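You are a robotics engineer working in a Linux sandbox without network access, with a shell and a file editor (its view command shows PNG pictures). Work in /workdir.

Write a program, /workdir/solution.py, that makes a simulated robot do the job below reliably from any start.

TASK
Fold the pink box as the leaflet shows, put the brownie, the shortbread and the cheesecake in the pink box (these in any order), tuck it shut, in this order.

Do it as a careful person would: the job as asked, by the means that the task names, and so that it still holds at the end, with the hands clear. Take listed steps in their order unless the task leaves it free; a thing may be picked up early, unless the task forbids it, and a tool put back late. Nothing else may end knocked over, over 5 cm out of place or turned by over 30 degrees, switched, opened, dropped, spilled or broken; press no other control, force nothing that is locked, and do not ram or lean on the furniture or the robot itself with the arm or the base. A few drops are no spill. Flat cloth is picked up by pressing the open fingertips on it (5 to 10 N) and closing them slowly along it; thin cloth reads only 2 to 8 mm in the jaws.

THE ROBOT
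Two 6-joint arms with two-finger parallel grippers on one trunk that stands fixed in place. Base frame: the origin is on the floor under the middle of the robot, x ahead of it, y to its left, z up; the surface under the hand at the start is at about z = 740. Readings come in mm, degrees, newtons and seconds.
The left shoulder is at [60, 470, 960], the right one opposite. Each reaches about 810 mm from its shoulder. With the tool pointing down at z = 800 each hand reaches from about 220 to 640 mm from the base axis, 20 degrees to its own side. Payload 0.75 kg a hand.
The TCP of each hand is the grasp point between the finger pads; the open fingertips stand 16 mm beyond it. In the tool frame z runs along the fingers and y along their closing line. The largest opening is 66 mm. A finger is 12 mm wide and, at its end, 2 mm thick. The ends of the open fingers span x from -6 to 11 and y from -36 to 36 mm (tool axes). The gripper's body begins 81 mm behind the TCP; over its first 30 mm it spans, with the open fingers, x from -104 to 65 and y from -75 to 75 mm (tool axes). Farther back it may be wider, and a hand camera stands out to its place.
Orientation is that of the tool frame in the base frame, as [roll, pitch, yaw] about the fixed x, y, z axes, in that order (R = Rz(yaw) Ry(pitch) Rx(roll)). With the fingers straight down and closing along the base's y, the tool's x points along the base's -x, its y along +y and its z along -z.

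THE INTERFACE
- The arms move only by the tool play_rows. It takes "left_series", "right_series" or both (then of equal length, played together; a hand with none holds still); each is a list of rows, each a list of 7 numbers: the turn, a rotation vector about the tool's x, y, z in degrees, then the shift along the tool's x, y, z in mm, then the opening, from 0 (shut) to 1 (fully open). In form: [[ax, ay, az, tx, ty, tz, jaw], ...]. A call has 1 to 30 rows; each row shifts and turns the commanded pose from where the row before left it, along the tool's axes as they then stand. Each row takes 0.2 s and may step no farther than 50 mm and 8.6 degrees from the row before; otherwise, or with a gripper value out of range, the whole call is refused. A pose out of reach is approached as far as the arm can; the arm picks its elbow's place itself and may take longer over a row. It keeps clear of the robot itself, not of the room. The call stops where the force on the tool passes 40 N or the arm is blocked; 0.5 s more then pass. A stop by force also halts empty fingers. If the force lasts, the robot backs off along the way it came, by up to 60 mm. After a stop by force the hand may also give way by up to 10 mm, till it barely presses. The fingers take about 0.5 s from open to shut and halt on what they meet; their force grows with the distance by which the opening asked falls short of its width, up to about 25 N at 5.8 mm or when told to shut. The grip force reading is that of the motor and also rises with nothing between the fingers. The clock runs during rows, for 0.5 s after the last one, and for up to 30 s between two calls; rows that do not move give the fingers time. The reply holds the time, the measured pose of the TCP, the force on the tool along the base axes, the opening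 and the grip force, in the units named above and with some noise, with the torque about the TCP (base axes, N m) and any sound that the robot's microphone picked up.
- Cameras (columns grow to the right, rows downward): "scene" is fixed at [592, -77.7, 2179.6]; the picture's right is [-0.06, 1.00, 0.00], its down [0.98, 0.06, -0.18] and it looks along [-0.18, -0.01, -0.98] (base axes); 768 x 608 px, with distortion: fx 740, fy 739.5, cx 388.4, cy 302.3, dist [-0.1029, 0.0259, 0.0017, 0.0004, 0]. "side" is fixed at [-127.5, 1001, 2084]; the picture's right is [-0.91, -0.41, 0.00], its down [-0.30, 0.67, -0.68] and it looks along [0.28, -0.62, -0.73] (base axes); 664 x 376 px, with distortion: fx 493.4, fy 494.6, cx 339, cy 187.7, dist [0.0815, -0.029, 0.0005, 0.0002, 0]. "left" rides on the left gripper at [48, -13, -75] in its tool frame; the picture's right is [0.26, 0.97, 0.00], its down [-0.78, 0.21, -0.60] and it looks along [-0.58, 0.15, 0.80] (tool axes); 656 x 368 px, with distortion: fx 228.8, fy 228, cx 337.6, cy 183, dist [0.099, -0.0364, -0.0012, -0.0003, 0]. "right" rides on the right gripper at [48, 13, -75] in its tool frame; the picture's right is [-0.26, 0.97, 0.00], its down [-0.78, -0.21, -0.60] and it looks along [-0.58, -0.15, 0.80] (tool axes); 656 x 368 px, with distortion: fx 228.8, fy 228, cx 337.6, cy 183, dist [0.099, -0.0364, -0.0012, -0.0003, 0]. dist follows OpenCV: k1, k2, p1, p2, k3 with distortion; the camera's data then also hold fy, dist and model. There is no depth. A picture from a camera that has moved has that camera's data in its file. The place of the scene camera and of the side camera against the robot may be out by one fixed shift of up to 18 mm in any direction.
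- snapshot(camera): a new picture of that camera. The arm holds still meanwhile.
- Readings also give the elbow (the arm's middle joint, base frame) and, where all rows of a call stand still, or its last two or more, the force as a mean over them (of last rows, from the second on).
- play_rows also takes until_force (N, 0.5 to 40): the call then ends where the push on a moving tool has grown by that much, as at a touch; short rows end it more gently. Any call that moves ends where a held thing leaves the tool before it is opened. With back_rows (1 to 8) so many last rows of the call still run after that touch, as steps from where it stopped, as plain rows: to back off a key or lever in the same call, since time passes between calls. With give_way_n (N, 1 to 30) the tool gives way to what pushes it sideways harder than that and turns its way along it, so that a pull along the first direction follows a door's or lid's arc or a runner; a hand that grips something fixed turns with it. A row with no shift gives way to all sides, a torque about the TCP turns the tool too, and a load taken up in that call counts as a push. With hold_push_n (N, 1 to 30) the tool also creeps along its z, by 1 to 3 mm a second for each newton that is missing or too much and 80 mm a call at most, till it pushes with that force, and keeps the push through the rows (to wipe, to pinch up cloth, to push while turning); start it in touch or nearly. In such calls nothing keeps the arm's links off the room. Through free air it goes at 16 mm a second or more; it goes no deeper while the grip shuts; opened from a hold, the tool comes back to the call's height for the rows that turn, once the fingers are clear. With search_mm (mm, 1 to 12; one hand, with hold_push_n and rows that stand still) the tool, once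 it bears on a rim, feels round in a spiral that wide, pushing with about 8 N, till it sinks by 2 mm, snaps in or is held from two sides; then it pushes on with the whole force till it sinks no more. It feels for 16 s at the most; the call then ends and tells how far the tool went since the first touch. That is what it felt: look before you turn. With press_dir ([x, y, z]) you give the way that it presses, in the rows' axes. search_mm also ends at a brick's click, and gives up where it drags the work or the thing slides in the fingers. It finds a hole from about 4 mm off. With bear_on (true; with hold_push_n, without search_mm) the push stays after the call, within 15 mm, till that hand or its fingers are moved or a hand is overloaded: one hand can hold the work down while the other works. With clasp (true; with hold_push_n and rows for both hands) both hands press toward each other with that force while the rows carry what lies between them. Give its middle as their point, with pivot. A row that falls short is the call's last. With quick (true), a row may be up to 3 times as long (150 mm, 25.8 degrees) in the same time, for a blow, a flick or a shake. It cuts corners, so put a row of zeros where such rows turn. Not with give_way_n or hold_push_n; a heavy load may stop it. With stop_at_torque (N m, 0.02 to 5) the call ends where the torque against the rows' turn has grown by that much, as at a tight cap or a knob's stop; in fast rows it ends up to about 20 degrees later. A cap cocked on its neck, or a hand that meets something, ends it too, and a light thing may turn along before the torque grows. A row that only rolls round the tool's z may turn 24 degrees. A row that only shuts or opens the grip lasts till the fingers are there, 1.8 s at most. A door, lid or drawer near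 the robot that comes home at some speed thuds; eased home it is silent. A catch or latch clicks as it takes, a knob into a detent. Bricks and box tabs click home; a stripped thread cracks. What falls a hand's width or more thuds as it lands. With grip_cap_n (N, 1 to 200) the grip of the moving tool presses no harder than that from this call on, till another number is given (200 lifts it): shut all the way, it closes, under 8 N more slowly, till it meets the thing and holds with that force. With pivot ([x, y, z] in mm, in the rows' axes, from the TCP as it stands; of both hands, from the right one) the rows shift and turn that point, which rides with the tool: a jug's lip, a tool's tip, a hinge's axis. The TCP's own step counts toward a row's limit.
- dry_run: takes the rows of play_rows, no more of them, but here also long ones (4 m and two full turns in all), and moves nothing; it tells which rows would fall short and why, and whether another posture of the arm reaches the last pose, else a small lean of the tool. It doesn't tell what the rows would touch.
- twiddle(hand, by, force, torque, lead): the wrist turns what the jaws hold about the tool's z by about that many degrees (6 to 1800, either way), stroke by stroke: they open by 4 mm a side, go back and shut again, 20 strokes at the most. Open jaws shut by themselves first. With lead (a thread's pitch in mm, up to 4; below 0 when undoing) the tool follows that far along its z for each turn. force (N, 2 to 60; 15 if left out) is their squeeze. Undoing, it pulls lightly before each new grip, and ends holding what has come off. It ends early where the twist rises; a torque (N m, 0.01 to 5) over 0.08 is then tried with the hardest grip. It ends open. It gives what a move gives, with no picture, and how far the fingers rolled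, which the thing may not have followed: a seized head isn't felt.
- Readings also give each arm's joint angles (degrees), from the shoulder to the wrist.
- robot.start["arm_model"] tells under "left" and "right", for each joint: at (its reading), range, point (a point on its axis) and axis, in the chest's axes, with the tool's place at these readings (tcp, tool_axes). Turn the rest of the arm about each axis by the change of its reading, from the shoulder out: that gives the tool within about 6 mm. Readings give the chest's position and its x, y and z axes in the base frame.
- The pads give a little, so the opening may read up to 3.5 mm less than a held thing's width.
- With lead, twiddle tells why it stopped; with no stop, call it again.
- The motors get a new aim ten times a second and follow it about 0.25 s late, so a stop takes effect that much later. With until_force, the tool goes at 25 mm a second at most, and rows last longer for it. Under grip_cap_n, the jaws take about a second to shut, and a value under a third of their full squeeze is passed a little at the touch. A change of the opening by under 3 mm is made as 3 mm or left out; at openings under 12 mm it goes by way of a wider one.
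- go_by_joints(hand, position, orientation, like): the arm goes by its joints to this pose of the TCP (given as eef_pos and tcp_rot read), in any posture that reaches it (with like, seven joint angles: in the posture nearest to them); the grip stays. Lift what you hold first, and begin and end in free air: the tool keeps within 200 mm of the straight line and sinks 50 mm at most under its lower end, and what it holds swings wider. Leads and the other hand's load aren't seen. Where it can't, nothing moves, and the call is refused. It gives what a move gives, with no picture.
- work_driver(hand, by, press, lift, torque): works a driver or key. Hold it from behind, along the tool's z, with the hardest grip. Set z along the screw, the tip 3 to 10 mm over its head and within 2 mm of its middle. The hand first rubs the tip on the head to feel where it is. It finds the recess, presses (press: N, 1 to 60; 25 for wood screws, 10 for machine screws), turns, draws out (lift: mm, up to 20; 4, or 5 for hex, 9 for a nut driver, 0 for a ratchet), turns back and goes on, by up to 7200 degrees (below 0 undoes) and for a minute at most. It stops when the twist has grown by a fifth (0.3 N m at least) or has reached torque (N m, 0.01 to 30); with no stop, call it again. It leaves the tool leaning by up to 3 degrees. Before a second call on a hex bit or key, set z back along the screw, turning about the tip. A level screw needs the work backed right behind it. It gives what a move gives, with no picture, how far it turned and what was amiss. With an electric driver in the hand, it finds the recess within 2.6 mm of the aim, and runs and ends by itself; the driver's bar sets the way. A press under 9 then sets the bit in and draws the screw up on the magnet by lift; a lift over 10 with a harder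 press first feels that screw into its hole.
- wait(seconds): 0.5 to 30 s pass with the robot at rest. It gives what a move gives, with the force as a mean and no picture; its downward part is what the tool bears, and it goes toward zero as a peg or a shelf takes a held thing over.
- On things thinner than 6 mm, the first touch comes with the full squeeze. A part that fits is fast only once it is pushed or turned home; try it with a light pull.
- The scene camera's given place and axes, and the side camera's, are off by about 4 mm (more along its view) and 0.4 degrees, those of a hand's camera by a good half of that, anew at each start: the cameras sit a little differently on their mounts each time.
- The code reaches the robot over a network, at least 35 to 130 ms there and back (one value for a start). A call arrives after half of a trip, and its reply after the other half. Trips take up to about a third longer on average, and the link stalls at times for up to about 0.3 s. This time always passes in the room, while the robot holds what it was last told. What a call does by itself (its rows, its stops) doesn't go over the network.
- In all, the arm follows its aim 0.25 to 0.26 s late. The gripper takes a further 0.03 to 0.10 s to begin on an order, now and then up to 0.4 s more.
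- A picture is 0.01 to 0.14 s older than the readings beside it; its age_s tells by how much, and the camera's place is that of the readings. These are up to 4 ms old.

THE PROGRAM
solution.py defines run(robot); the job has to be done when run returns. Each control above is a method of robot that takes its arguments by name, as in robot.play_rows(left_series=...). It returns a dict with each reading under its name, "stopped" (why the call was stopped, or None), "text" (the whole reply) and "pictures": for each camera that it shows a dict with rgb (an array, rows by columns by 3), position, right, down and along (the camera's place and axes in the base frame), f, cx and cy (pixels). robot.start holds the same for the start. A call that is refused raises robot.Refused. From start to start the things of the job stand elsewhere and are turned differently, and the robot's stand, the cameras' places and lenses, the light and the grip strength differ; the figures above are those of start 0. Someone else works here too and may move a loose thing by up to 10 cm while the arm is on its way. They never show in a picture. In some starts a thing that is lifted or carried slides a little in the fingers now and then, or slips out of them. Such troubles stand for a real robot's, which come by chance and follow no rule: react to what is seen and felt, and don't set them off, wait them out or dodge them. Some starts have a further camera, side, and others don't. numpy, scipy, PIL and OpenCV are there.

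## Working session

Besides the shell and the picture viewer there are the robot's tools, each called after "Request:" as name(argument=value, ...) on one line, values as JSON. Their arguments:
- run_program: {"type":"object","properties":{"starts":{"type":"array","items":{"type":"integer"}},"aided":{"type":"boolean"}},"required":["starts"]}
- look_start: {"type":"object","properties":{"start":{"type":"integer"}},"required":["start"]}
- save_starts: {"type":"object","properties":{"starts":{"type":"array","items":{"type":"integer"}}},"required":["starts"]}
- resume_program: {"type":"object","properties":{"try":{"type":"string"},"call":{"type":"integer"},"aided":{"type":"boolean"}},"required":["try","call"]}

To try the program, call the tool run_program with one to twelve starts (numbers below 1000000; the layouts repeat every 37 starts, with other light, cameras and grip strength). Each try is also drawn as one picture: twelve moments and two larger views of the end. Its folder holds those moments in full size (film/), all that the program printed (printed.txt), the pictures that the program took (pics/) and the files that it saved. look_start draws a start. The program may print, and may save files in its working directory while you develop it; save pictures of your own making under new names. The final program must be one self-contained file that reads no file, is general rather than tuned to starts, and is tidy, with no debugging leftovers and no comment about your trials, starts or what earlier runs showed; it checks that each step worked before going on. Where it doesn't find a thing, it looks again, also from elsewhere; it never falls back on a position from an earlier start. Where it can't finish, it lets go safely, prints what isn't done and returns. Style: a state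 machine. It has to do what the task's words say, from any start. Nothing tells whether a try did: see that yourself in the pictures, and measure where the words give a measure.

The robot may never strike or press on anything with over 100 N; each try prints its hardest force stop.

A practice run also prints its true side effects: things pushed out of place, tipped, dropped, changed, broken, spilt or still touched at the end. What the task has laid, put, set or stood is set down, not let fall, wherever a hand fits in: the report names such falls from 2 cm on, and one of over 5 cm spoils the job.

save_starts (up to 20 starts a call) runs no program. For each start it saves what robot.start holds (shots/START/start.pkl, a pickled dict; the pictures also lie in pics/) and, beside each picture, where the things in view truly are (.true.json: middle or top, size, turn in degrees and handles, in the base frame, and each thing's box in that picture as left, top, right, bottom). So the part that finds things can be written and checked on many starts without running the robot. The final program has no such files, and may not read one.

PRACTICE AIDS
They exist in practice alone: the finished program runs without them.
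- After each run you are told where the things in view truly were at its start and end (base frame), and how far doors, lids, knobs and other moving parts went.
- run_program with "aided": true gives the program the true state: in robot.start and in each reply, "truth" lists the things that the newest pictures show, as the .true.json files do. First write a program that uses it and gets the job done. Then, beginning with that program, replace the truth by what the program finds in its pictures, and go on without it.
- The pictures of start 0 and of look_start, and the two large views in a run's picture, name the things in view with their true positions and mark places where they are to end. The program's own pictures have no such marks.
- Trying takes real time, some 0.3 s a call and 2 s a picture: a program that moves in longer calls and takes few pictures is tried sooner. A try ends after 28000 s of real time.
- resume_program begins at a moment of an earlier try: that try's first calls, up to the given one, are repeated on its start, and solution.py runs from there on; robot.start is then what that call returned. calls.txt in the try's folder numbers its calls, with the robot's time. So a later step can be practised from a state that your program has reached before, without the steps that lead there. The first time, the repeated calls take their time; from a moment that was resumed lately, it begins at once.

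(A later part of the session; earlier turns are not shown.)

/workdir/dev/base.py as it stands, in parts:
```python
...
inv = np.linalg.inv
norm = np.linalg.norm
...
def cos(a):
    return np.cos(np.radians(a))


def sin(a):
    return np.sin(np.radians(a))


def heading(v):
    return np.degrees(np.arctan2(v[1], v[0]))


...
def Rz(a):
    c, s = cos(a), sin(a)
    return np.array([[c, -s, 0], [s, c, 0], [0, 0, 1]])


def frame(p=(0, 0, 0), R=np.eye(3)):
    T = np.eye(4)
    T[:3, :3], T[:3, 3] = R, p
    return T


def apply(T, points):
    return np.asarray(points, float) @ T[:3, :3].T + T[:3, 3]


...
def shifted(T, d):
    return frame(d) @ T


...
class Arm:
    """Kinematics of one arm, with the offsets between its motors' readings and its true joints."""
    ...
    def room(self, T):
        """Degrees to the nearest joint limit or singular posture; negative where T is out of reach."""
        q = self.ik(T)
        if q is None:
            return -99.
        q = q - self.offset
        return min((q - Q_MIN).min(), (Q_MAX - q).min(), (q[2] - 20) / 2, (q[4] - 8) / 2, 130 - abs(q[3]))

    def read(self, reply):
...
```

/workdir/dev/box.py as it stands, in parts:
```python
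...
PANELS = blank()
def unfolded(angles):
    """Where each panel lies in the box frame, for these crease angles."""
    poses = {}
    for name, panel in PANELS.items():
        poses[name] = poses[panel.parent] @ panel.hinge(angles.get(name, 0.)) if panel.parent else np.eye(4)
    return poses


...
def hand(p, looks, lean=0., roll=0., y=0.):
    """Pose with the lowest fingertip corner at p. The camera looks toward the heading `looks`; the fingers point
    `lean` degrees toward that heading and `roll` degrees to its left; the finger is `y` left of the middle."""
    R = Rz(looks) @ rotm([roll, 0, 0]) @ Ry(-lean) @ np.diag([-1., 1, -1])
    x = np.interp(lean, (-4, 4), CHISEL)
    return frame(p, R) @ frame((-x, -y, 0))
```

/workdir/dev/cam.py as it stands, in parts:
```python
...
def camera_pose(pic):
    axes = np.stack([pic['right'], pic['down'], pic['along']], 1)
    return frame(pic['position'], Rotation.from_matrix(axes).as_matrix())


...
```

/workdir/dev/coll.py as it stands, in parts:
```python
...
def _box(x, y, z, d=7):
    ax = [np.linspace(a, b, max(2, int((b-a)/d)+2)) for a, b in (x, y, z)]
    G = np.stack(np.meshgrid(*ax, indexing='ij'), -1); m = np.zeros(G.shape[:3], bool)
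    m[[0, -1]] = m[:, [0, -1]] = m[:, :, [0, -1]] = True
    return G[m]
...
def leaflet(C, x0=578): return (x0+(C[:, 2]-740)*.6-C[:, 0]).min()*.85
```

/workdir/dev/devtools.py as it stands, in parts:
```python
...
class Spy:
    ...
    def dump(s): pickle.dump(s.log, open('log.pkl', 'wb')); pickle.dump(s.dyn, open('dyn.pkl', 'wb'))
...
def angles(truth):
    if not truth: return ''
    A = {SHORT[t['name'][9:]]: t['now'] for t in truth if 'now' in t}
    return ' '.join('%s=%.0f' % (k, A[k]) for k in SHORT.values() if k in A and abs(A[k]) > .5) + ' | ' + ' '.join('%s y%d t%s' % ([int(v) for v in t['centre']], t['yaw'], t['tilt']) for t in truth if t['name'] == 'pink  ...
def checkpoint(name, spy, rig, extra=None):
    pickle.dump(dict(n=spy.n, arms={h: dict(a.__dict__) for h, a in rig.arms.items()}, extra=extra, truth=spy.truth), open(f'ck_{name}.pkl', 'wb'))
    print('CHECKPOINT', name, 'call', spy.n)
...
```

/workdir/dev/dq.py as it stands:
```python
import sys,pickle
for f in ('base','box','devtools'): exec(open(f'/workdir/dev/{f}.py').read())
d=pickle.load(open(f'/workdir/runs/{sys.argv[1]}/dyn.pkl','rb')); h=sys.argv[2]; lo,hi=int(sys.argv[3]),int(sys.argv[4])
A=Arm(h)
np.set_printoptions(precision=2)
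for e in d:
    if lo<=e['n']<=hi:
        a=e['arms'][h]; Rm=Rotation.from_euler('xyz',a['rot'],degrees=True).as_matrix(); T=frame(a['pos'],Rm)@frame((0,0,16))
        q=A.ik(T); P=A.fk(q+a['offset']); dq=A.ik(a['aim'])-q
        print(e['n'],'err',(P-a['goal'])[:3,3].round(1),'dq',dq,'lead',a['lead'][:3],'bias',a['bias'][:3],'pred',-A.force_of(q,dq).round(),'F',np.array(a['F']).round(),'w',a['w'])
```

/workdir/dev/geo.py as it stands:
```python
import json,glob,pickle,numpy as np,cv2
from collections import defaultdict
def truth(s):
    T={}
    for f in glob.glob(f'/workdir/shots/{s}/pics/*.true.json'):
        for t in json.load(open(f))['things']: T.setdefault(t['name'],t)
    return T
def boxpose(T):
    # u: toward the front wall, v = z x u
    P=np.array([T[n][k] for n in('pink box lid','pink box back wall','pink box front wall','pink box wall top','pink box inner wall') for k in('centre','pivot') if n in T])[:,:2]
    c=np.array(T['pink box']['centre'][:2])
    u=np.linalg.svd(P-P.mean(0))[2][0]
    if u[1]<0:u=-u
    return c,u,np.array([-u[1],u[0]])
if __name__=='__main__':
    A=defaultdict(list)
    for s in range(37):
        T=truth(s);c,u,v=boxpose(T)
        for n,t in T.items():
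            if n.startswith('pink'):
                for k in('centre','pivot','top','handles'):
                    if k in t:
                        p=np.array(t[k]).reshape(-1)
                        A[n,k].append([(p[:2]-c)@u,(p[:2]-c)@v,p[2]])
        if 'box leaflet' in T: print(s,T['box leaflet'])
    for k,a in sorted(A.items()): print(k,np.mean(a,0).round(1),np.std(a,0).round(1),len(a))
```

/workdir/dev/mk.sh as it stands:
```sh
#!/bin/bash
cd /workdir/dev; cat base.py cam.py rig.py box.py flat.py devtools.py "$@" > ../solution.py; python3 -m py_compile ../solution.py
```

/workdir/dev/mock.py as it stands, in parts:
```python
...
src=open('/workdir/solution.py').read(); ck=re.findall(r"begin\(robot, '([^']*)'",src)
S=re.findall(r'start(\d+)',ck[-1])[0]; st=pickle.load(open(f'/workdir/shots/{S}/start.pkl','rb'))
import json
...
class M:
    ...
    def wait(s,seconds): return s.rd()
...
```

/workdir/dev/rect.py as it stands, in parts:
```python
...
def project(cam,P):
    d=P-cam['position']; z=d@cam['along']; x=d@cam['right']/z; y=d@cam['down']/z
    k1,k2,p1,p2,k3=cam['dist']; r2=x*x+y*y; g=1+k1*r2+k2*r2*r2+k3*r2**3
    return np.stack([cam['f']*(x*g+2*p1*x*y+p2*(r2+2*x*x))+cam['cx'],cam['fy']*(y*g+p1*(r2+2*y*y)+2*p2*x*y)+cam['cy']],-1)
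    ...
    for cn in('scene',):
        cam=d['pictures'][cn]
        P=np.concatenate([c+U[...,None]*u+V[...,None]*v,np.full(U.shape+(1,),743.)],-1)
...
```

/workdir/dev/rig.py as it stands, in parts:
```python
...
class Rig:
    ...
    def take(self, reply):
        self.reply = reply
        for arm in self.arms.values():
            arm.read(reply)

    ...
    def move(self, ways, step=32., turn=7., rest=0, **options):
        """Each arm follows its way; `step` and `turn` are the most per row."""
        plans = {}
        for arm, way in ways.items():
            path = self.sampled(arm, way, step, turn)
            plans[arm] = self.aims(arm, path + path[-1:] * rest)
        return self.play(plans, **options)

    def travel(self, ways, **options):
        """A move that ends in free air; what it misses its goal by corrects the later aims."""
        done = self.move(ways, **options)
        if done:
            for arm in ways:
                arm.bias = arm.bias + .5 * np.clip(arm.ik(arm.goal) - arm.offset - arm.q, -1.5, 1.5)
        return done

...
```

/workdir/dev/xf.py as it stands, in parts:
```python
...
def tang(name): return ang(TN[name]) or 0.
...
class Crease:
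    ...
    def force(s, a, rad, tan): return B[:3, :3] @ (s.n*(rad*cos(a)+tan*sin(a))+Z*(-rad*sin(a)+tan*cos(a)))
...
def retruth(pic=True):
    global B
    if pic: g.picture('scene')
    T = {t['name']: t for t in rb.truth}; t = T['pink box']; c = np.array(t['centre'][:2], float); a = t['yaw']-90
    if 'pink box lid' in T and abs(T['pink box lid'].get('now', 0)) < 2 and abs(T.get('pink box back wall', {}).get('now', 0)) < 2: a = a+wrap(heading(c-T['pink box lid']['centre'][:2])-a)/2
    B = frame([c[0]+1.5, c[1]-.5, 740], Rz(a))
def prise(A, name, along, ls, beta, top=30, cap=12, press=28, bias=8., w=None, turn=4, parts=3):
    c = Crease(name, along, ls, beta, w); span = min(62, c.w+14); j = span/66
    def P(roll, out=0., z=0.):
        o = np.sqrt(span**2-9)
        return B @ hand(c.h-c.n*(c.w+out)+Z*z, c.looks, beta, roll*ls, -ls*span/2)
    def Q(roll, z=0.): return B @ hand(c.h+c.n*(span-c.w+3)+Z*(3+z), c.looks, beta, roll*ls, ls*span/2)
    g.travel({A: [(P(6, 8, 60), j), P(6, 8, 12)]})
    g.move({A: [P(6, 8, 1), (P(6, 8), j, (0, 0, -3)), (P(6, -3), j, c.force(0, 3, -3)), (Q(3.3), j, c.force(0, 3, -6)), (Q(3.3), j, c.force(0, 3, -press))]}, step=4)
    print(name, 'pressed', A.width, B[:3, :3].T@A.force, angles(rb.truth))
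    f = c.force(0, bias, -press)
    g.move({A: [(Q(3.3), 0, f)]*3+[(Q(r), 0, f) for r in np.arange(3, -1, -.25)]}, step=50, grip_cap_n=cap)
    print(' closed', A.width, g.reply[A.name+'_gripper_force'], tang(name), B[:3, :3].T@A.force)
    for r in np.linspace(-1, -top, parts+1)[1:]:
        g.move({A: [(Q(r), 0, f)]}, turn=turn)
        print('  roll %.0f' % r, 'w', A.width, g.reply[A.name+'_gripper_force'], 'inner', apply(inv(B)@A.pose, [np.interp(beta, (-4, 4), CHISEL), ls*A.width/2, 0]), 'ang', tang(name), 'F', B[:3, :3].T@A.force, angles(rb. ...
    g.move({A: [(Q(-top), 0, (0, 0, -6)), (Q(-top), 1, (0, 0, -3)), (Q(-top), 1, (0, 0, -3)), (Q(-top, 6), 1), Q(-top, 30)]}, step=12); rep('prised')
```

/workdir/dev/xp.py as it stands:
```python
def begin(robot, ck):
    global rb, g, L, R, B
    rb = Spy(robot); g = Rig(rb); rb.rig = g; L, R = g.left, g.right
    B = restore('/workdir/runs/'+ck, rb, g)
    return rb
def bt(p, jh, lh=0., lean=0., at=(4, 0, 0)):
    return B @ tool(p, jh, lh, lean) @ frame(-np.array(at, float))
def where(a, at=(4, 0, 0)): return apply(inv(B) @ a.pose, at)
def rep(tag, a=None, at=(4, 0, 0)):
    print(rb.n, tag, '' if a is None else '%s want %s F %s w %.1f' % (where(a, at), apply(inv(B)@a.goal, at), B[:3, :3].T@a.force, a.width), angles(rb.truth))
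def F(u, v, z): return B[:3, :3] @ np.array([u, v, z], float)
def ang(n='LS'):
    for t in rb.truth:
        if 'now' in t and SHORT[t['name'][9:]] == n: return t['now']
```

```bash
cd /workdir; python3 - <<'EOF'
s=open('dev/xf.py').read()
s=s[:s.index('def prise')]
s+='''def stuck(w, D, a0, th0, th):
    """opening and flap angle at roll th, if the edge keeps its place on the outer finger"""
    m = -(w*cos(a0)+D)*sin(th0)+(w*sin(a0)-1.5)*cos(th0)
    p = np.array([-D-m*sin(th), 1.5+m*cos(th)]); e = np.array([cos(th), sin(th)])
    t = -p@e+np.sqrt((p@e)**2-p@p+w*w)
    return t-.1*m, heading(p+t*e)
def fold1(A, name, along, ls, beta, top=135, cap=12, press=26, bias=7., tops=(30, 38, 38, 38), turn=5, D=9, D2=36):
    c = Crease(name, along, ls, beta); w = c.w
    def Q(th, s, z=0., D=D): return B @ hand(c.h+c.n*D+Z*(3+z), c.looks, beta, -th*ls, ls*s/2)
    def say(t): print('  ', t, 'w', A.width, g.reply[A.name+'_gripper_force'], 'ang', tang(name), 'F', B[:3, :3].T@A.force, angles(rb.truth).split('|')[1])
    f = c.force(0, bias, -press); f0 = c.force(0, 0, -press)
    g.travel({A: [(Q(-3.3, 66, 60), 1), Q(-3.3, 66, 12)]})
    g.move({A: [Q(-3.3, 66, 1), (Q(-3.3, 66), 1, f0)]}, step=4); say(name+' pressed')
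    a0 = 0
    for k, T in enumerate(tops):
        th0 = -2 if k else -3.3
        s0 = stuck(w, D, a0, th0, th0)[0]
        g.move({A: [(Q(th0, s0), 0, f)]*(6 if k else 3)+([] if k else [(Q(t, s0), 0, f) for t in np.arange(-3, 1, .25)])}, step=50, grip_cap_n=cap)
        ds = A.width-s0; say('closed ds %.1f' % ds); D = D+ds
        ths = np.linspace(1 if k == 0 else th0, T, 9)[1:]; ss = [stuck(w, D, a0, th0, t)[0] for t in ths]
        Qk = lambda th, s: Q(th, s, D=D-ds*.5)
        g.move({A: [(Qk(t, s), (s-6)/66, f) for t, s in zip(ths, ss)]}, turn=turn+1)
        say('rolled want %.1f %.0f' % stuck(w, D, a0, th0, T))
        if k == len(tops)-1:
            g.move({A: [(Qk(T, s), (s-4)/66, f) for s in np.linspace(ss[-1], 16, 8)]}); say('shut')
        g.move({A: [(Qk(T-5, 66), 1, f0), (Qk(-2, 66), 1, f0)]}, turn=7); a0 = tang(name); say('back')
    g.move({A: [(Q(-2, 66), 1, (0, 0, -2)), Q(-2, 66, 12), Q(0, 66, 12, D2), Q(0, 66, 1, D2), (Q(0, 66, 0, D2), 1, f0)]}, step=6); say('again')
    way = []
    for a in np.arange(90, top+1, 7.5):
        r = np.interp(a, (90, 135), (30, 24)); v = np.array([r*cos(a)+1.5*sin(a)+D2, r*sin(a)-1.5*cos(a)-1.5]); th, s = heading(v), norm(v)
        th = min(th, 38); way.append((Q(th, s, 0, D2), s/66, c.force(0, 3, -press)))
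    g.move({A: [(Q(20, 60, 0, D2), 60/66, f0)]+way}, turn=4); say('over %.0f %.0f' % (th, s))
    g.take(rb.wait(seconds=10)); say('held')
    g.move({A: [(Q(15, 60, 0, D2), 60/66, f0), (Q(10, 60, 0, D2), 60/66, (0, 0, -2)), Q(10, 60, 12, D2), Q(5, 60, 70, D2)]}, step=12); rep('folded')
'''
open('dev/xf.py','w').write(s)
EOF
cat > dev/f2.py <<'EOF'
def run(robot):
    global B
    begin(robot, '022_start23/ck_cal.pkl')
    retruth()
    fold1(R, 'far side', -55, 1, 12); retruth()
    fold1(R, 'near side', 0, -1, 12); retruth()
    rep('end')
    checkpoint('a', rb, g, B); rb.dump()
EOF
dev/mk.sh xp.py xf.py f2.py; python3 dev/mock.py 2>&1 | tail -3
```

```text
  File "/workdir/solution.py", line 240, in aims
    raise Trouble('the %s arm cannot reach %s' % (arm.name, np.round(T[:3, 3])))
<run_path>.Trouble: the right arm cannot reach [ 571. -114.  744.]
```

```bash
cd /workdir; sed -i 's/ds = A.width-s0;/ds = np.clip(A.width-s0, -6, 6);/' dev/xf.py; dev/mk.sh xp.py xf.py f2.py; python3 dev/mock.py 2>&1 | tail -3
```

```text
mock ok
```

Request:
resume_program(try="022_start23", call=37, aided=true)

```text
start 23: the program ran to its end; ended at 160 s after 41 calls; force stops 3, the hardest at 41 N; side effects: none; picture: runs/031_start23/film.png
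truly, at the start (base frame, mm): pink box middle [396.0, -62.0, 741.0], turned 178.0 degrees; brownie middle [436.0, 206.0, 751.0], turned -148.0 degrees; pink box inside top [396.0, -64.0, 743.0], turned 178.0 degrees; shortbread middle [308.0, 267.0, 749.0], turned -5.0 degrees; cheesecake middle [529.0, 270.0, 751.0], turned 179.0 degrees; pink box right side middle [279.0, -57.0, 741.0], turned to 0.0 degrees (shut 90.0, open 0.0); pink box front wall middle [401.0, 60.0, 741.0], turned to -0.0 degrees (shut 90.0, open 0.0); pink box back wall middle [391.0, -184.0, 741.0], turned to -0.0 degrees (shut 90.0, open 0.0); pink box right front ear middle [284.0, 65.0, 741.0], turned to -0.0 degrees (shut 90.0, open 0.0); pink box right back ear middle [274.0, -179.0, 741.0], turned to 0.0 degrees (shut 90.0, open 0.0); pink box wall top middle [402.0, 89.0, 741.0], turned to -0.0 degrees (shut 90.0, open 0.0); pink box left side middle [513.0, -67.0, 741.0], turned to 0.0 degrees (shut 90.0, open 0.0); pink box inner wall middle [404.0, 117.0, 741.0], turned to 0.0 degrees (shut 90.0, open 0.0); pink box left front ear middle [518.0, 55.0, 741.0], turned to -0.0 degrees (shut 90.0, open 0.0); pink box left back ear middle [508.0, -189.0, 741.0], turned to 0.0 degrees (shut 90.0, open 0.0); pink box lid middle [386.0, -301.0, 741.0], turned to 0.0 degrees (shut 90.0, open 0.0)
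truly, at the end (base frame, mm): pink box middle [413.0, -65.0, 741.0], turned 176.0 degrees; brownie middle [436.0, 206.0, 751.0], turned -148.0 degrees; pink box inside top [413.0, -67.0, 743.0], turned 176.0 degrees; shortbread middle [308.0, 267.0, 749.0], turned -5.0 degrees; cheesecake middle [529.0, 270.0, 751.0], turned 179.0 degrees; pink box right side middle [297.0, -58.0, 747.0], turned to 13.2 degrees (shut 90.0, open 0.0); pink box right back ear middle [289.0, -179.0, 748.0], turned to 0.7 degrees (shut 90.0, open 0.0); pink box right front ear middle [305.0, 65.0, 748.0], turned to 0.4 degrees (shut 90.0, open 0.0); pink box back wall middle [405.0, -187.0, 742.0], turned to 0.0 degrees (shut 90.0, open 0.0); pink box front wall middle [421.0, 57.0, 742.0], turned to 0.4 degrees (shut 90.0, open 0.0); pink box wall top middle [423.0, 86.0, 742.0], turned to -0.2 degrees (shut 90.0, open 0.0); pink box left side middle [514.0, -72.0, 765.0], turned to 67.6 degrees (shut 90.0, open 0.0); pink box inner wall middle [425.0, 114.0, 742.0], turned to -0.2 degrees (shut 90.0, open 0.0); pink box right lid wing middle [291.0, -300.0, 742.0], turned to 0.6 degrees (shut 90.0, open 0.0); pink box left back ear middle [506.0, -193.0, 765.0], turned to 0.1 degrees (shut 90.0, open 0.0); pink box left front ear middle [522.0, 50.0, 765.0], turned to -0.0 degrees (shut 90.0, open 0.0)
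truly, parts that move: pink box right side turns from 90 (shut) to 0 (open) degrees: 0 at the start, 0 to 50.4 on the way, 13.2 at the end; pink box front wall turns from 90 (shut) to 0 (open) degrees: -0 at the start, -0 to 1 on the way, 0.4 at the end; pink box back wall turns from 90 (shut) to 0 (open) degrees: -0 at the start, -0 to 1.6 on the way, 0 at the end; pink box right front ear turns from 90 (shut) to 0 (open) degrees: -0 at the start, -0 to 0.6 on the way, 0.4 at the end; pink box right back ear turns from 90 (shut) to 0 (open) degrees: 0 at the start, 0 to 0.7 on the way, 0.7 at the end; pink box wall top turns from 90 (shut) to 0 (open) degrees: -0 at the start, -0.2 to -0 on the way, -0.2 at the end; pink box left side turns from 90 (shut) to 0 (open) degrees: 0 at the start, 0 to 117.5 on the way, 67.6 at the end; pink box inner wall turns from 90 (shut) to 0 (open) degrees: 0 at the start, -0.2 to 0 on the way, -0.2 at the end
s now the measured one']
   STOP stopped in row 2 (right hand): the force on the tool passed its limit at 40 N (the readings are from after the stop); the commanded pose is now the measured one []
   back w 61.4 0.2 ang 20.8 F [-1.   1.9  1.1]  [393, -63, 741] y177 t0
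   closed ds -6.0 w 22.4 3.6 ang 4.5 F [ 4.2  4.5 30.9]  [393, -66, 749] y178 t5
   rolled want 42.6 58 w 34.7 0.1 ang 11.7 F [-0.6  4.5 20.6]  [394, -67, 742] y178 t0
   !! 69 ['stopped in row 2 (right hand): the force on the tool passed its limit at 40 N (the readings are from after the stop); the commanded pose is now the measured one']
   STOP stopped in row 2 (right hand): the force on the tool passed its limit at 40 N (the readings are from after the stop); the commanded pose is now the measured one []
   back w 60.5 0.0 ang 13.6 F [-2.8  3.5  0.1]  [396, -65, 743] y178 t0
   closed ds -6.0 w 21.9 2.7 ang 4.2 F [ 3.7  4.9 27.4]  [396, -67, 748] y178 t4
   rolled want 40.9 46 w 33.4 0.1 ang 7.3 F [ 0.   2.  18.7]  [396, -68, 742] y178 t0
   shut w 13.0 0.1 ang 8.9 F [-5.1  5.9 22. ]  [393, -68, 743] y178 t1
   !! 73 ["right hand out of reach, approached as far as the arm can: row 6 (row 6: the arm would meet the robot's body; short by 5.0 mm and 6.0 degrees)"]
   STOP None ["right hand out of reach, approached as far as the arm can: row 6 (row 6: the arm would meet the robot's body; short by 5.0 mm and 6.0 degrees)"]
   back w 65.9 0.2 ang 4.9 F [ 8.6 -8.6 19.2]  [397, -68, 749] y177 t5
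   !! 74 ["right hand out of reach, approached as far as the arm can: row 2 (row 2: the arm would meet the robot's body; short by 3.0 mm and 2.0 degrees)"]
   STOP None ["right hand out of reach, approached as far as the arm can: row 2 (row 2: the arm would meet the robot's body; short by 3.0 mm and 2.0 degrees)"]
   again w 65.9 0.7 ang 4.9 F [ 7.1 -8.7 19.8]  [397, -68, 749] y177 t5
   !! 75 ['stopped in row 6 (right hand): the force on the tool passed its limit at 41 N (the readings are from after the stop); the commanded pose is now the measured one']
   STOP stopped in row 6 (right hand): the force on the tool passed its limit at 41 N (the readings are from after the stop); the commanded pose is now the measured one []
   over 38 26 w 61.1 0.1 ang 10.2 F [ 2.  -1.   4.7]  [399, -67, 741] y177 t0
   held w 61.4 0.0 ang 11.6 F [ 1.8 -1.5  2.7]  [399, -67, 741] y177 t0
77 folded  LS=68 RS=13 rb=1 RW=1 | [413, -65, 741] y176 t0
78 end  LS=68 RS=13 rb=1 RW=1 | [413, -65, 741] y176 t0
CHECKPOINT a call 78
```

```bash
cd /workdir; cat $(ls -d runs/* | tail -1)/printed.txt | cut -c1-220 | head -22
```

```text
   far side pressed w 65.0 0.0 ang 0.0 F [-3.6  5.1 25.4]  [396, -62, 741] y178 t0
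   closed ds -4.0 w 56.0 9.6 ang 3.8 F [  4.2 -14.1  24.6]  [396, -62, 741] y177 t0
   rolled want 54.3 36 w 54.1 8.9 ang 36.0 F [ 3.9 -9.5 27.1]  [395, -62, 741] y177 t0
   back w 65.9 0.4 ang 12.1 F [-4.5  7.4 22.8]  [393, -63, 741] y177 t0
   closed ds 1.4 w 55.0 9.2 ang 12.1 F [  5.1 -13.   25.1]  [393, -63, 741] y177 t0
   rolled want 51.5 57 w 48.2 9.9 ang 53.7 F [ 1.1 -8.9 23.9]  [391, -63, 741] y177 t0
   back w 65.9 0.1 ang 25.1 F [-7.1 10.7 23.9]  [388, -63, 741] y177 t0
   closed ds 1.4 w 51.2 8.5 ang 25.1 F [-0.4 -5.2 25.8]  [385, -64, 741] y177 t0
   rolled want 45.8 71 w 42.4 9.7 ang 64.2 F [-2.2 -3.  29. ]  [385, -64, 741] y177 t0
   back w 65.9 0.0 ang 29.9 F [-5.1  9.2 23.2]  [383, -65, 741] y177 t0
   closed ds -6.0 w 41.1 6.2 ang 31.2 F [ 1.7 -6.7 29.6]  [382, -66, 741] y177 t0
   rolled want 40.8 71 w 37.0 8.5 ang 75.0 F [-6.   4.3 35.3]  [382, -66, 741] y177 t0
   shut w 35.8 9.1 ang 78.8 F [-4.4 -0.1 32. ]  [382, -65, 741] y177 t0
   back w 65.8 0.1 ang 40.6 F [-7.6 11.2 24.4]  [384, -65, 741] y177 t0
   again w 65.9 0.1 ang 40.6 F [ 0.4 -5.2 24.3]  [384, -65, 741] y177 t0
   over 38 26 w 25.0 0.1 ang 117.5 F [-2.6 -0.3 22.9]  [384, -65, 741] y177 t0
   held w 25.3 0.1 ang 117.2 F [-0.6 -3.6 19.5]  [383, -65, 741] y177 t0
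57 folded  FW=1 LS=68 | [381, -66, 741] y177 t0
   near side pressed w 65.8 0.1 ang 0.1 F [ 0.3 -1.  24.3]  [381, -66, 741] y177 t0
   closed ds -6.0 w 51.4 9.7 ang 3.3 F [-4.2  7.5 20.4]  [383, -65, 741] y177 t0
   rolled want 52.7 35 w 50.2 9.2 ang 33.1 F [-4.5 11.4 23.1]  [384, -65, 741] y177 t0
   back w 65.9 0.0 ang 10.4 F [ 8.4 -4.9 18.2]  [389, -63, 741] y178 t0
```

```bash
cd /workdir; cat $(ls -d runs/* | tail -1)/printed.txt | cut -c1-220 | sed -n 22,28p; python3 dev/dq.py 031_start23 right 57 68
```

```text
   back w 65.9 0.0 ang 10.4 F [ 8.4 -4.9 18.2]  [389, -63, 741] y178 t0
   closed ds -0.7 w 51.4 10.0 ang 10.6 F [-2.3  7.8 21.6]  [389, -64, 741] y178 t0
   rolled want 49.7 52 w 47.7 8.8 ang 50.4 F [-2.9  8.1 20.7]  [390, -64, 741] y178 t0
   !! 66 ['stopped in row 2 (right hand): the force on the tool passed its limit at 40 N (the readings are from after the stop); the commanded pose is now the measured one']
   STOP stopped in row 2 (right hand): the force on the tool passed its limit at 40 N (the readings are from after the stop); the commanded pose is now the measured one []
   back w 61.4 0.2 ang 20.8 F [-1.   1.9  1.1]  [393, -63, 741] y177 t0
   closed ds -6.0 w 22.4 3.6 ang 4.5 F [ 4.2  4.5 30.9]  [393, -66, 749] y178 t5
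57 err [ 0.1 -0.3 -3.2] dq [-0.36 -1.14 -0.59 -0.15  0.15 -0.39] lead [-0.22 -0.6  -0.48] bias [-0.13 -0.2  -0.11] pred [  1.   2. -11.] F [-1. -0. -3.] w 59.8
59 err [1.7 3.1 2.8] dq [-0.2   0.61  0.56  0.94 -0.06 -0.95] lead [0.22 0.6  0.48] bias [-0.13 -0.2  -0.11] pred [-0.  5.  8.] F [0. 1. 1.] w 65.8
60 err [-1.  -0.1  1. ] dq [-0.19  2.47  1.31  0.37  0.24 -0.72] lead [0.22 0.6  0.44] bias [-0.28 -0.1  -0.02] pred [-3. -1. 28.] F [ 1.  0. 24.] w 65.8
61 err [-0.1  0.6 -0.4] dq [-2.63  2.06  0.73  0.07 -0.31 -0.89] lead [-0.22  0.6  -0.48] bias [-0.28 -0.1  -0.02] pred [-12.  -1.  25.] F [-8. -4. 20.] w 51.4
62 err [ 0.1  1.  -0.1] dq [-2.73  2.29  0.13 -1.46 -0.86 -0.38] lead [-0.22  0.6  -0.48] bias [-0.28 -0.1  -0.02] pred [-22. -13.  26.] F [-12.  -4.  23.] w 50.2
63 err [4.9 0.9 0.1] dq [ 0.86  1.95  3.31 -2.02 -0.19  2.79] lead [ 0.22 -0.6   0.48] bias [-0.28 -0.1  -0.02] pred [27. 33. 21.] F [ 5.  8. 18.] w 65.9
64 err [2.7 1.9 0.5] dq [-1.78  1.68  1.76 -2.06 -1.38  1.43] lead [-0.22  0.6  -0.48] bias [-0.28 -0.1  -0.02] pred [ 7. 19. 23.] F [-8. -2. 22.] w 51.4
65 err [7.9 2.3 0.9] dq [-1.71  1.23  1.8  -2.49 -2.3  -0.12] lead [-0.22  0.6  -0.48] bias [-0.28 -0.1  -0.02] pred [23. 29. 15.] F [-8. -2. 21.] w 47.7
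66 err [20.2  2.8 22.2] dq [ 16.52 -13.34  28.88 -33.38 -43.11  25.47] lead [ 0.22 -0.6   0.48] bias [-0.28 -0.1  -0.02] pred [ 819.  699. -102.] F [-2. -1.  1.] w 61.4
67 err [ 2.2 -1.1  0.9] dq [-1.74  2.57  1.68 -0.89  0.64 -0.43] lead [ 0.22 -0.6   0.48] bias [-0.28 -0.1  -0.02] pred [-5.  4. 27.] F [-4.  4. 31.] w 22.4
68 err [15.1 -1.7 -1.5] dq [-1.22  2.23  0.17 -1.65  0.18 -0.06] lead [-0.22  0.6  -0.48] bias [-0.28 -0.1  -0.02] pred [-23. -16.  23.] F [-4. -0. 21.] w 34.7
```

```bash
cd /workdir; cat > dev/opt.py <<'EOF'
for f in ('base','box','coll'): exec(open(f'/workdir/dev/{f}.py').read())
L,R=Arm('left'),Arm('right')
# signed distance to the gripper as boxes (tool frame, origin at the fingertips)
BOXES=[((-30,35),(-80,80),(-118,-90)),((35,65),(-30,30),(-115,-84)),((-104,-30),(-25,25),(-150,-100)),((-35,35),(-35,35),(-250,-116))]
def sd_box(P,b):
    b=np.array(b,float); q=abs(P-b.mean(1))-(b[:,1]-b[:,0])/2
    return norm(np.maximum(q,0),axis=1)+np.minimum(q.max(1),0)
def sd_body(T,P):
    P=apply(inv(T),P); return np.min([sd_box(P,b) for b in BOXES],0)
def sd_fing(T,jaw,P):
    P=apply(inv(T),P); z=-P[:,2]; f=lambda *v: np.interp(z,(0,45,65,88),v); y=abs(P[:,1])-33*jaw
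    q=np.stack([np.maximum(f(-2,-20,-28,-20)-P[:,0],P[:,0]-f(10.3,21,26,20)),np.maximum(f(0,4,2,0)-y,y-f(2,24,28,25)),np.maximum(-z,z-90)],1)
    return norm(np.maximum(q,0),axis=1)+np.minimum(q.max(1),0)
def sd(T,jaw,P): return np.minimum(sd_body(T,P),sd_fing(T,jaw,P))
BODYS=np.vstack([_box(*b,16) for b in BOXES]); FS=FING[::5]
def small(T,jaw): F=FS+[0,33*jaw,0]; return apply(T,np.vstack([BODYS,F,F*[1,-1,1]]))
def boxpts(B,ang,skip=()):
    P=unfolded(ang); C=np.vstack([apply(B@P[n],PP[n][::2]) for n in PP if n not in skip]+[[[0,0,2000.]]]); return C[C[:,2]>747]
def plat(C): return sd_box(C,((-200,180),(-700,700),(600,832))).min()
def minimize(f,lo,hi,N=900,seed=0,restarts=3):
    rng=np.random.default_rng(seed); lo,hi=np.array(lo,float),np.array(hi,float); out=[]
    for r in range(restarts):
        bx,bs=None,1e18
        for i in range(N//restarts):
            t=i/(N/restarts)
            x=(rng.uniform(lo,hi) if t<.25 else np.clip(bx+(hi-lo)*rng.normal(size=len(lo))*(rng.random(len(lo))<.6)*.2*(1.08-t),lo,hi)).round()
            s,m=f(x)
            if s<bs: bs,bx,bm=s,x,m
        out.append((bs,bx,bm))
    return min(out,key=lambda o:o[0])
def pen(m,want=25): return sum(max(0,want-v)**2 for v in m.values())
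def show(m): return {k:int(v) for k,v in m.items() if v<25}
def holder(B,H,u,v,yaw,lean,z=3):
    hl=round(heading((apply(B,[u,v,0])-H.shoulder)@B[:3,:3])+yaw); return B@hand([u,v,z],hl,lean),hl
def both(B,H,TH,F,steps,skipF=(),hjaw=1.):
    """steps: (pose, jaw, angles)"""
    m={'roomH':min(H.room(TH),H.room(shifted(TH,[0,0,50])))*3,'roomF':min(F.room(T) for T,_,_ in steps)*3}
    if min(m.values())<0: return m
    CH=small(TH,hjaw); m['Htab']=apply(TH,BODYS)[:,2].min()-740; m['Hplat']=plat(CH)
    for T,j,A in steps:
        C=small(T,j); P=boxpts(B,A); P2=boxpts(B,A,skipF)
        for k,v in (('hh',sd(TH,hjaw,C).min()),('plat',plat(C)),('leaf',leaflet(C)+8),('Hbox',sd(TH,hjaw,P).min()+8),('Fbox',min(sd_body(T,P).min(),sd_fing(T,j,P2).min()+5)+8),('Ftab',apply(T,BODYS)[:,2].min()-740)): m[k]=min(m.get(k,99),v)
    return m
EOF
cat > dev/s3.py <<'EOF'
exec(open('/workdir/dev/opt.py').read())
import sys
def fold_steps(B,name,s,ls,beta,top,roll,ang,je):
    p=PANELS[name]; n=-p.out; w=((p.outline-p.pivot[:2])@p.out[:2]).max(); e=np.array([abs(n[1]),abs(n[0]),0]); h=p.pivot+s*e
    return [(B@hand(h-n*r*cos(a)+Z*r*sin(a),heading(n)-90*ls,beta,roll*ls,-ls*33*je),je,{**ang,name:max(a,12)}) for a,r in ((0,w+6),(40,w-8),(90,.75*w),(top,.75*w))]
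def search(name,F,H,ang,srange,hu,hv,top,xr,yr,tol=45,roll=10,je=.45):
    k=0 if PANELS[name].out[0]==0 else 1
    for ls in (1,-1):
        def f(x):
            B=frame([x[6],x[7],740],Rz(90)); TH,hl=holder(B,H,*x[2:6])
            m=both(B,H,TH,F,fold_steps(B,name,x[0],ls,x[1],top,roll,ang,je),(name,)); off=abs(x[0]-x[2+k])
            return pen(m)+(3000 if len(m)<3 else 0)+.3*max(0,off-tol)**2+.3*off+.02*x[1]**2+.3*(x[7]-yr[0]),(m,hl)
        s,x,(m,hl)=minimize(f,[srange[0],-30,hu[0],hv[0],-60,0,xr[0],yr[0]],[srange[1],35,hu[1],hv[1],60,43,xr[1],yr[1]],1500)
        print(name,F.name,'ls',ls,'cost %.0f'%s,'s,beta',x[:2],'hold',x[2:4],hl,x[5],'box',x[6:],show(m),flush=True)
if __name__=='__main__':
  if sys.argv[1]=='a':
    search('far side',R,L,{'near side':10},(-80,80),(-140,140),(-40,80),135,(360,430),(-70,-30))
    for F,H in ((R,L),(L,R)): search('near side',F,H,{'far side':81},(-80,80),(-140,140),(-60,40),135,(380,440),(-70,-30))
  else:
    tray={'far side':88,'near side':88,'front':90,'rim':90,'inner':90,**{n:85 for n in PANELS if 'ear' in n}}
    search('far wing',R,L,tray,(-300,-205),(-300,-165),(-40,70),160,(350,430),(0,110))
    search('near wing',R,L,{**tray,'far wing':95},(-300,-205),(-300,-165),(-60,40),160,(380,440),(0,110))
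    search('flap',R,L,{**tray,'far wing':95,'near wing':95},(-55,55),(-280,-195),(-45,45),165,(360,440),(0,110))
EOF
export OMP_NUM_THREADS=1; (python3 dev/s3.py a > /tmp/a.txt &  python3 dev/s3.py b > /tmp/b.txt; wait); cat /tmp/a.txt /tmp/b.txt
```

```text
far side right ls 1 cost 19 s,beta [-8. 20.] hold [27. 58.] -201 42.0 box [362. -70.] {'roomF': 24}
far side right ls -1 cost 16 s,beta [-39. -20.] hold [-37.  63.] -184 43.0 box [365. -45.] {}
near side right ls 1 cost 105 s,beta [-27. -12.] hold [ 30. -35.] -161 43.0 box [440. -69.] {'roomH': 21, 'roomF': 22, 'hh': 20, 'Hbox': 22}
near side right ls -1 cost 31 s,beta [51. 20.] hold [ 96. -24.] -176 43.0 box [436. -38.] {'hh': 24, 'plat': 24, 'Hbox': 24}
near side left ls 1 cost 32 s,beta [-31.  24.] hold [-76. -28.] -8 42.0 box [439. -48.] {'Hbox': 24}
near side left ls -1 cost 45 s,beta [ 65. -17.] hold [ 15. -32.] -17 43.0 box [440. -70.] {'roomH': 24, 'hh': 23, 'Hbox': 21}
far wing right ls 1 cost 28 s,beta [-254.   -1.] hold [-234.   70.] -179 43.0 box [359.  58.] {'hh': 24, 'Hbox': 22}
far wing right ls -1 cost 32 s,beta [-236.  -17.] hold [-233.   70.] -179 43.0 box [380.  69.] {'hh': 24, 'Hbox': 23}
near wing right ls 1 cost 289 s,beta [-263.  -30.] hold [-215.  -22.] -156 40.0 box [420. 107.] {'roomH': 21, 'roomF': 11, 'hh': 23, 'plat': 21, 'Hbox': 22}
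near wing right ls -1 cost 170 s,beta [-246.   35.] hold [-196.  -19.] -159 34.0 box [429. 110.] {'roomH': 22, 'roomF': 16, 'hh': 23, 'Hbox': 21}
flap right ls 1 cost 74 s,beta [-37. -22.] hold [-195.   -8.] -124 38.0 box [419. 105.] {'hh': 22, 'Hbox': 21, 'Fbox': 22}
flap right ls -1 cost 192 s,beta [45. -7.] hold [-195.  -16.] -161 34.0 box [427. 110.] {'roomH': 24, 'roomF': 21, 'hh': 19, 'Hbox': 20}
```

```bash
cd /workdir; cat dev/rect.py; ls shots | tr '\n' ' '; cat > dev/top.py <<'EOF'
import sys,pickle,json
for f in ('base','cam','box'): exec(open(f'/workdir/dev/{f}.py').read())
def top(pic,res=4.,xr=(120,760),yr=(-620,480),z=740):
    xs=np.arange(xr[1],xr[0],-res); ys=np.arange(yr[1],yr[0],-res)
    G=np.stack([*np.meshgrid(xs,ys,indexing='ij'),np.full((len(xs),len(ys)),z)],-1)
    uv=project(pic,apply(inv(camera_pose(pic)),G)).astype(np.float32)
    return cv2.remap(pic['rgb'],uv[...,0],uv[...,1],cv2.INTER_AREA)
if __name__=='__main__':
    ims=[]
    for S in range(37):
        st=pickle.load(open(f'/workdir/shots/{S}/start.pkl','rb')); im=top(st['pictures']['scene'])[...,::-1].copy()
        px=lambda p:(int((480-p[1])/4),int((760-p[0])/4))
        B=frame([403,-70,740],Rz(90))
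        for p in PANELS.values(): cv2.polylines(im,[np.array([px(q) for q in apply(B,np.c_[p.outline,0*p.outline[:,0]])])],True,(0,255,0),1)
        cv2.putText(im,str(S),(3,14),0,.5,(255,255,255),2); ims.append(im)
    ims+=[0*im]*(42-37)
    cv2.imwrite('/tmp/top.png',np.vstack([np.hstack(ims[i:i+6]) for i in range(0,42,6)]))
EOF
python3 dev/top.py
```

```text
import sys; sys.path.insert(0,'/workdir/dev')
from geo import *
def project(cam,P):
    d=P-cam['position']; z=d@cam['along']; x=d@cam['right']/z; y=d@cam['down']/z
    k1,k2,p1,p2,k3=cam['dist']; r2=x*x+y*y; g=1+k1*r2+k2*r2*r2+k3*r2**3
    return np.stack([cam['f']*(x*g+2*p1*x*y+p2*(r2+2*x*x))+cam['cx'],cam['fy']*(y*g+p1*(r2+2*y*y)+2*p2*x*y)+cam['cy']],-1)
S=3
U,V=np.meshgrid(np.arange(-400,230,1/S),np.arange(165,-165,-1/S))
ims=[]
for s in range(37):
    T=truth(s);c,u,v=boxpose(T);d=pickle.load(open(f'/workdir/shots/{s}/start.pkl','rb'))
    for cn in('scene',):
        cam=d['pictures'][cn]
        P=np.concatenate([c+U[...,None]*u+V[...,None]*v,np.full(U.shape+(1,),743.)],-1)
        m=project(cam,P).astype(np.float32)
        im=cv2.remap(cam['rgb'],m[...,0],m[...,1],cv2.INTER_CUBIC)
        cv2.imwrite(f'/tmp/rect{s}.png',im[...,::-1])
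0 1 10 11 12 13 14 15 16 17 18 19 2 20 21 22 23 24 25 26 27 28 29 3 30 31 32 33 34 35 36 4 5 6 7 8 9 
```

View /tmp/top.png

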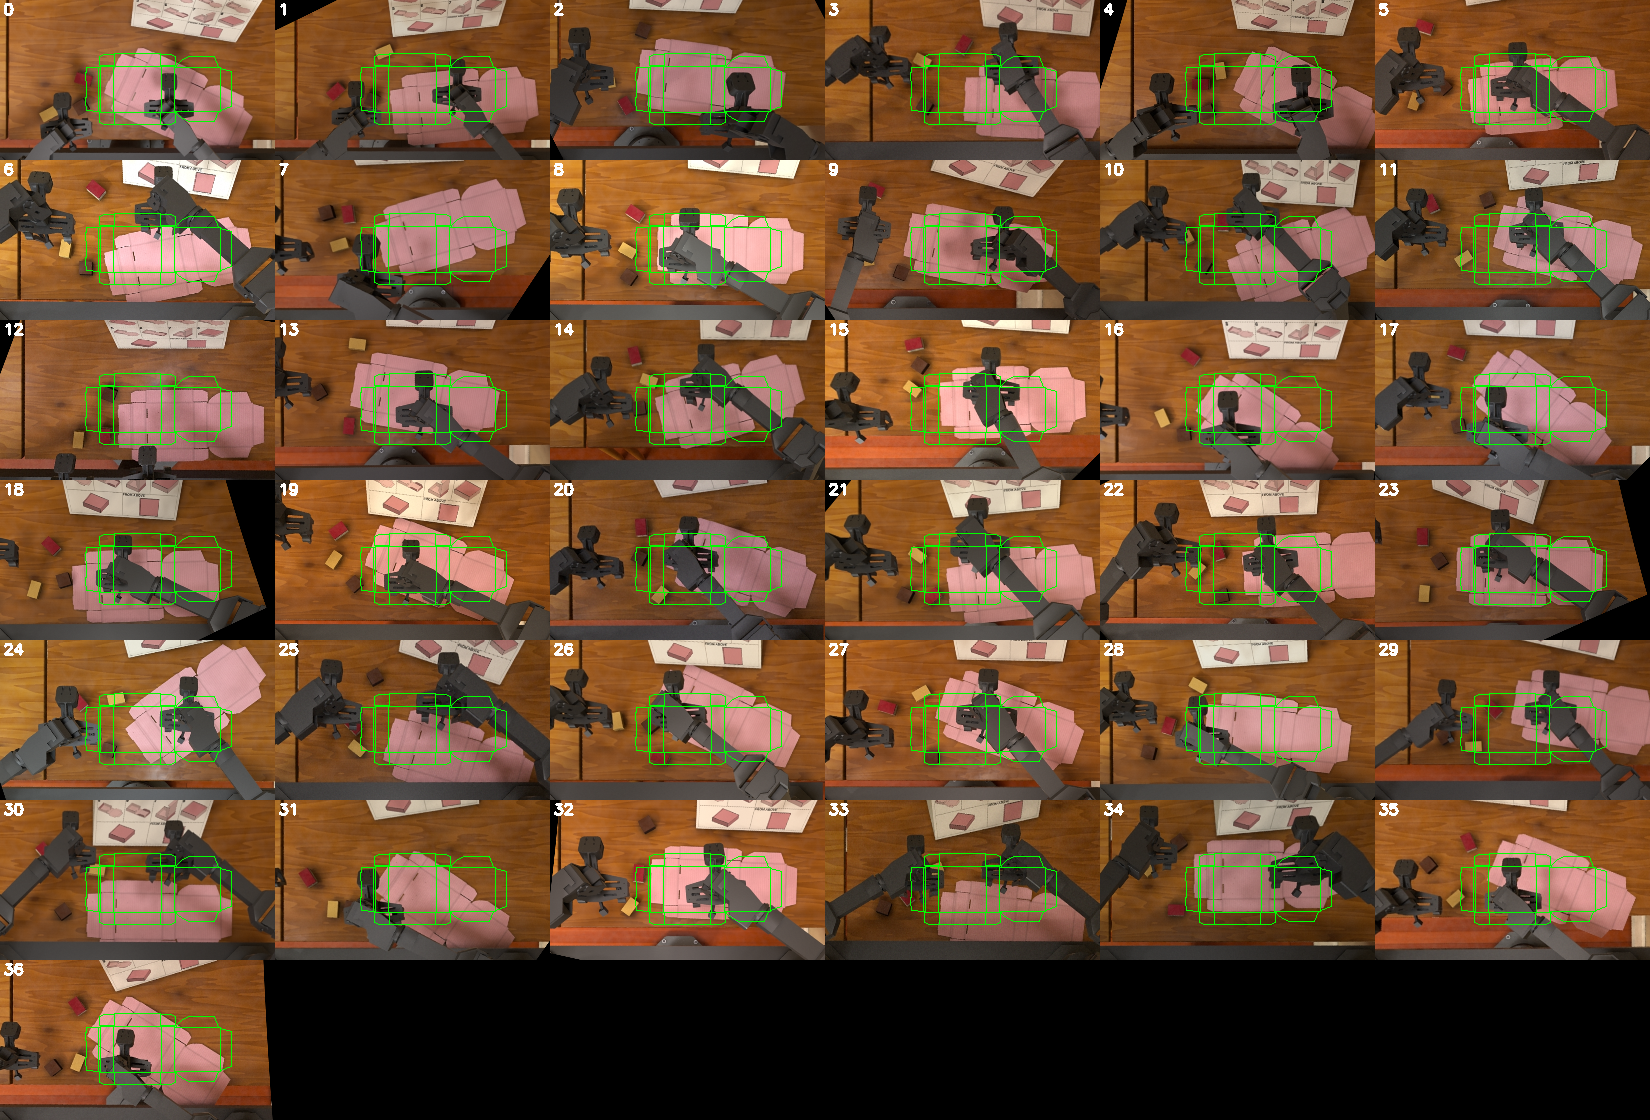

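```bash
cd /workdir; python3 - <<'EOF'
s=open('dev/opt.py').read()
s=s.replace("m['Hplat']=plat(CH)","m['Hplat']=plat(CH); m['edge']=apply(TH,[[10,33*hjaw,0],[10,-33*hjaw,0]])[:,0].min()-305")
open('dev/opt.py','w').write(s)
s=open('dev/s3.py').read()
s=s.replace("    search('near wing',R,L,","    for F,H in ((R,L),(L,R)): search('near wing',F,H,").replace("(380,440),(0,110))","(380,460),(0,110))").replace("(380,440),(-70,-30)","(380,450),(-70,-30)")
open('dev/s3.py','w').write(s)
EOF
export OMP_NUM_THREADS=1; (python3 dev/s3.py a > /tmp/a.txt &  python3 dev/s3.py b > /tmp/b.txt; wait); cat /tmp/a.txt /tmp/b.txt
```

```text
far side right ls 1 cost 31 s,beta [ 0. 27.] hold [45. 18.] -91 38.0 box [362. -59.] {'hh': 24}
far side right ls -1 cost 26 s,beta [  6. -24.] hold [52. 24.] -95 43.0 box [360. -70.] {'hh': 24}
near side right ls 1 cost 49 s,beta [  3. -16.] hold [ 55. -32.] -165 43.0 box [436. -43.] {'roomF': 23, 'hh': 23, 'plat': 24, 'Hbox': 23}
near side right ls -1 cost 25 s,beta [69. 20.] hold [113. -19.] -183 43.0 box [440. -59.] {'hh': 24}
near side left ls 1 cost 37 s,beta [-21.  25.] hold [-64. -35.] -20 43.0 box [435. -44.] {'roomH': 24, 'plat': 23, 'Hbox': 23}
near side left ls -1 cost 45 s,beta [ 69. -18.] hold [ 22. -31.] -16 43.0 box [447. -69.] {'hh': 22, 'Hbox': 21}
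far wing right ls 1 cost 68 s,beta [-222.   28.] hold [-177.   26.] -94 32.0 box [361.  97.] {'roomH': 24, 'hh': 22, 'Hbox': 22}
far wing right ls -1 cost 62 s,beta [-269.  -27.] hold [-227.    8.] -169 43.0 box [380.  82.] {'roomH': 24, 'leaf': 24, 'Hbox': 21}
near wing right ls 1 cost 219 s,beta [-228.  -11.] hold [-175.  -23.] -168 43.0 box [435. 110.] {'roomF': 21, 'hh': 20, 'Hbox': 14}
near wing right ls -1 cost 134 s,beta [-267.   35.] hold [-220.  -24.] -157 43.0 box [423. 110.] {'roomH': 21, 'roomF': 18, 'plat': 24, 'Hbox': 21}
near wing left ls 1 cost 73 s,beta [-216.   31.] hold [-264.  -17.] -12 36.0 box [423.  92.] {'hh': 24, 'plat': 24, 'Hbox': 22}
near wing left ls -1 cost 70 s,beta [-207.  -21.] hold [-256.  -22.] -19 40.0 box [427. 110.] {'hh': 24, 'Hbox': 22, 'Fbox': 24}
flap right ls 1 cost 74 s,beta [-37. -22.] hold [-195.   -8.] -124 38.0 box [419. 105.] {'hh': 22, 'Hbox': 21, 'Fbox': 22}
flap right ls -1 cost 192 s,beta [45. -7.] hold [-195.  -16.] -161 34.0 box [427. 110.] {'roomH': 24, 'roomF': 21, 'hh': 19, 'Hbox': 20}
```

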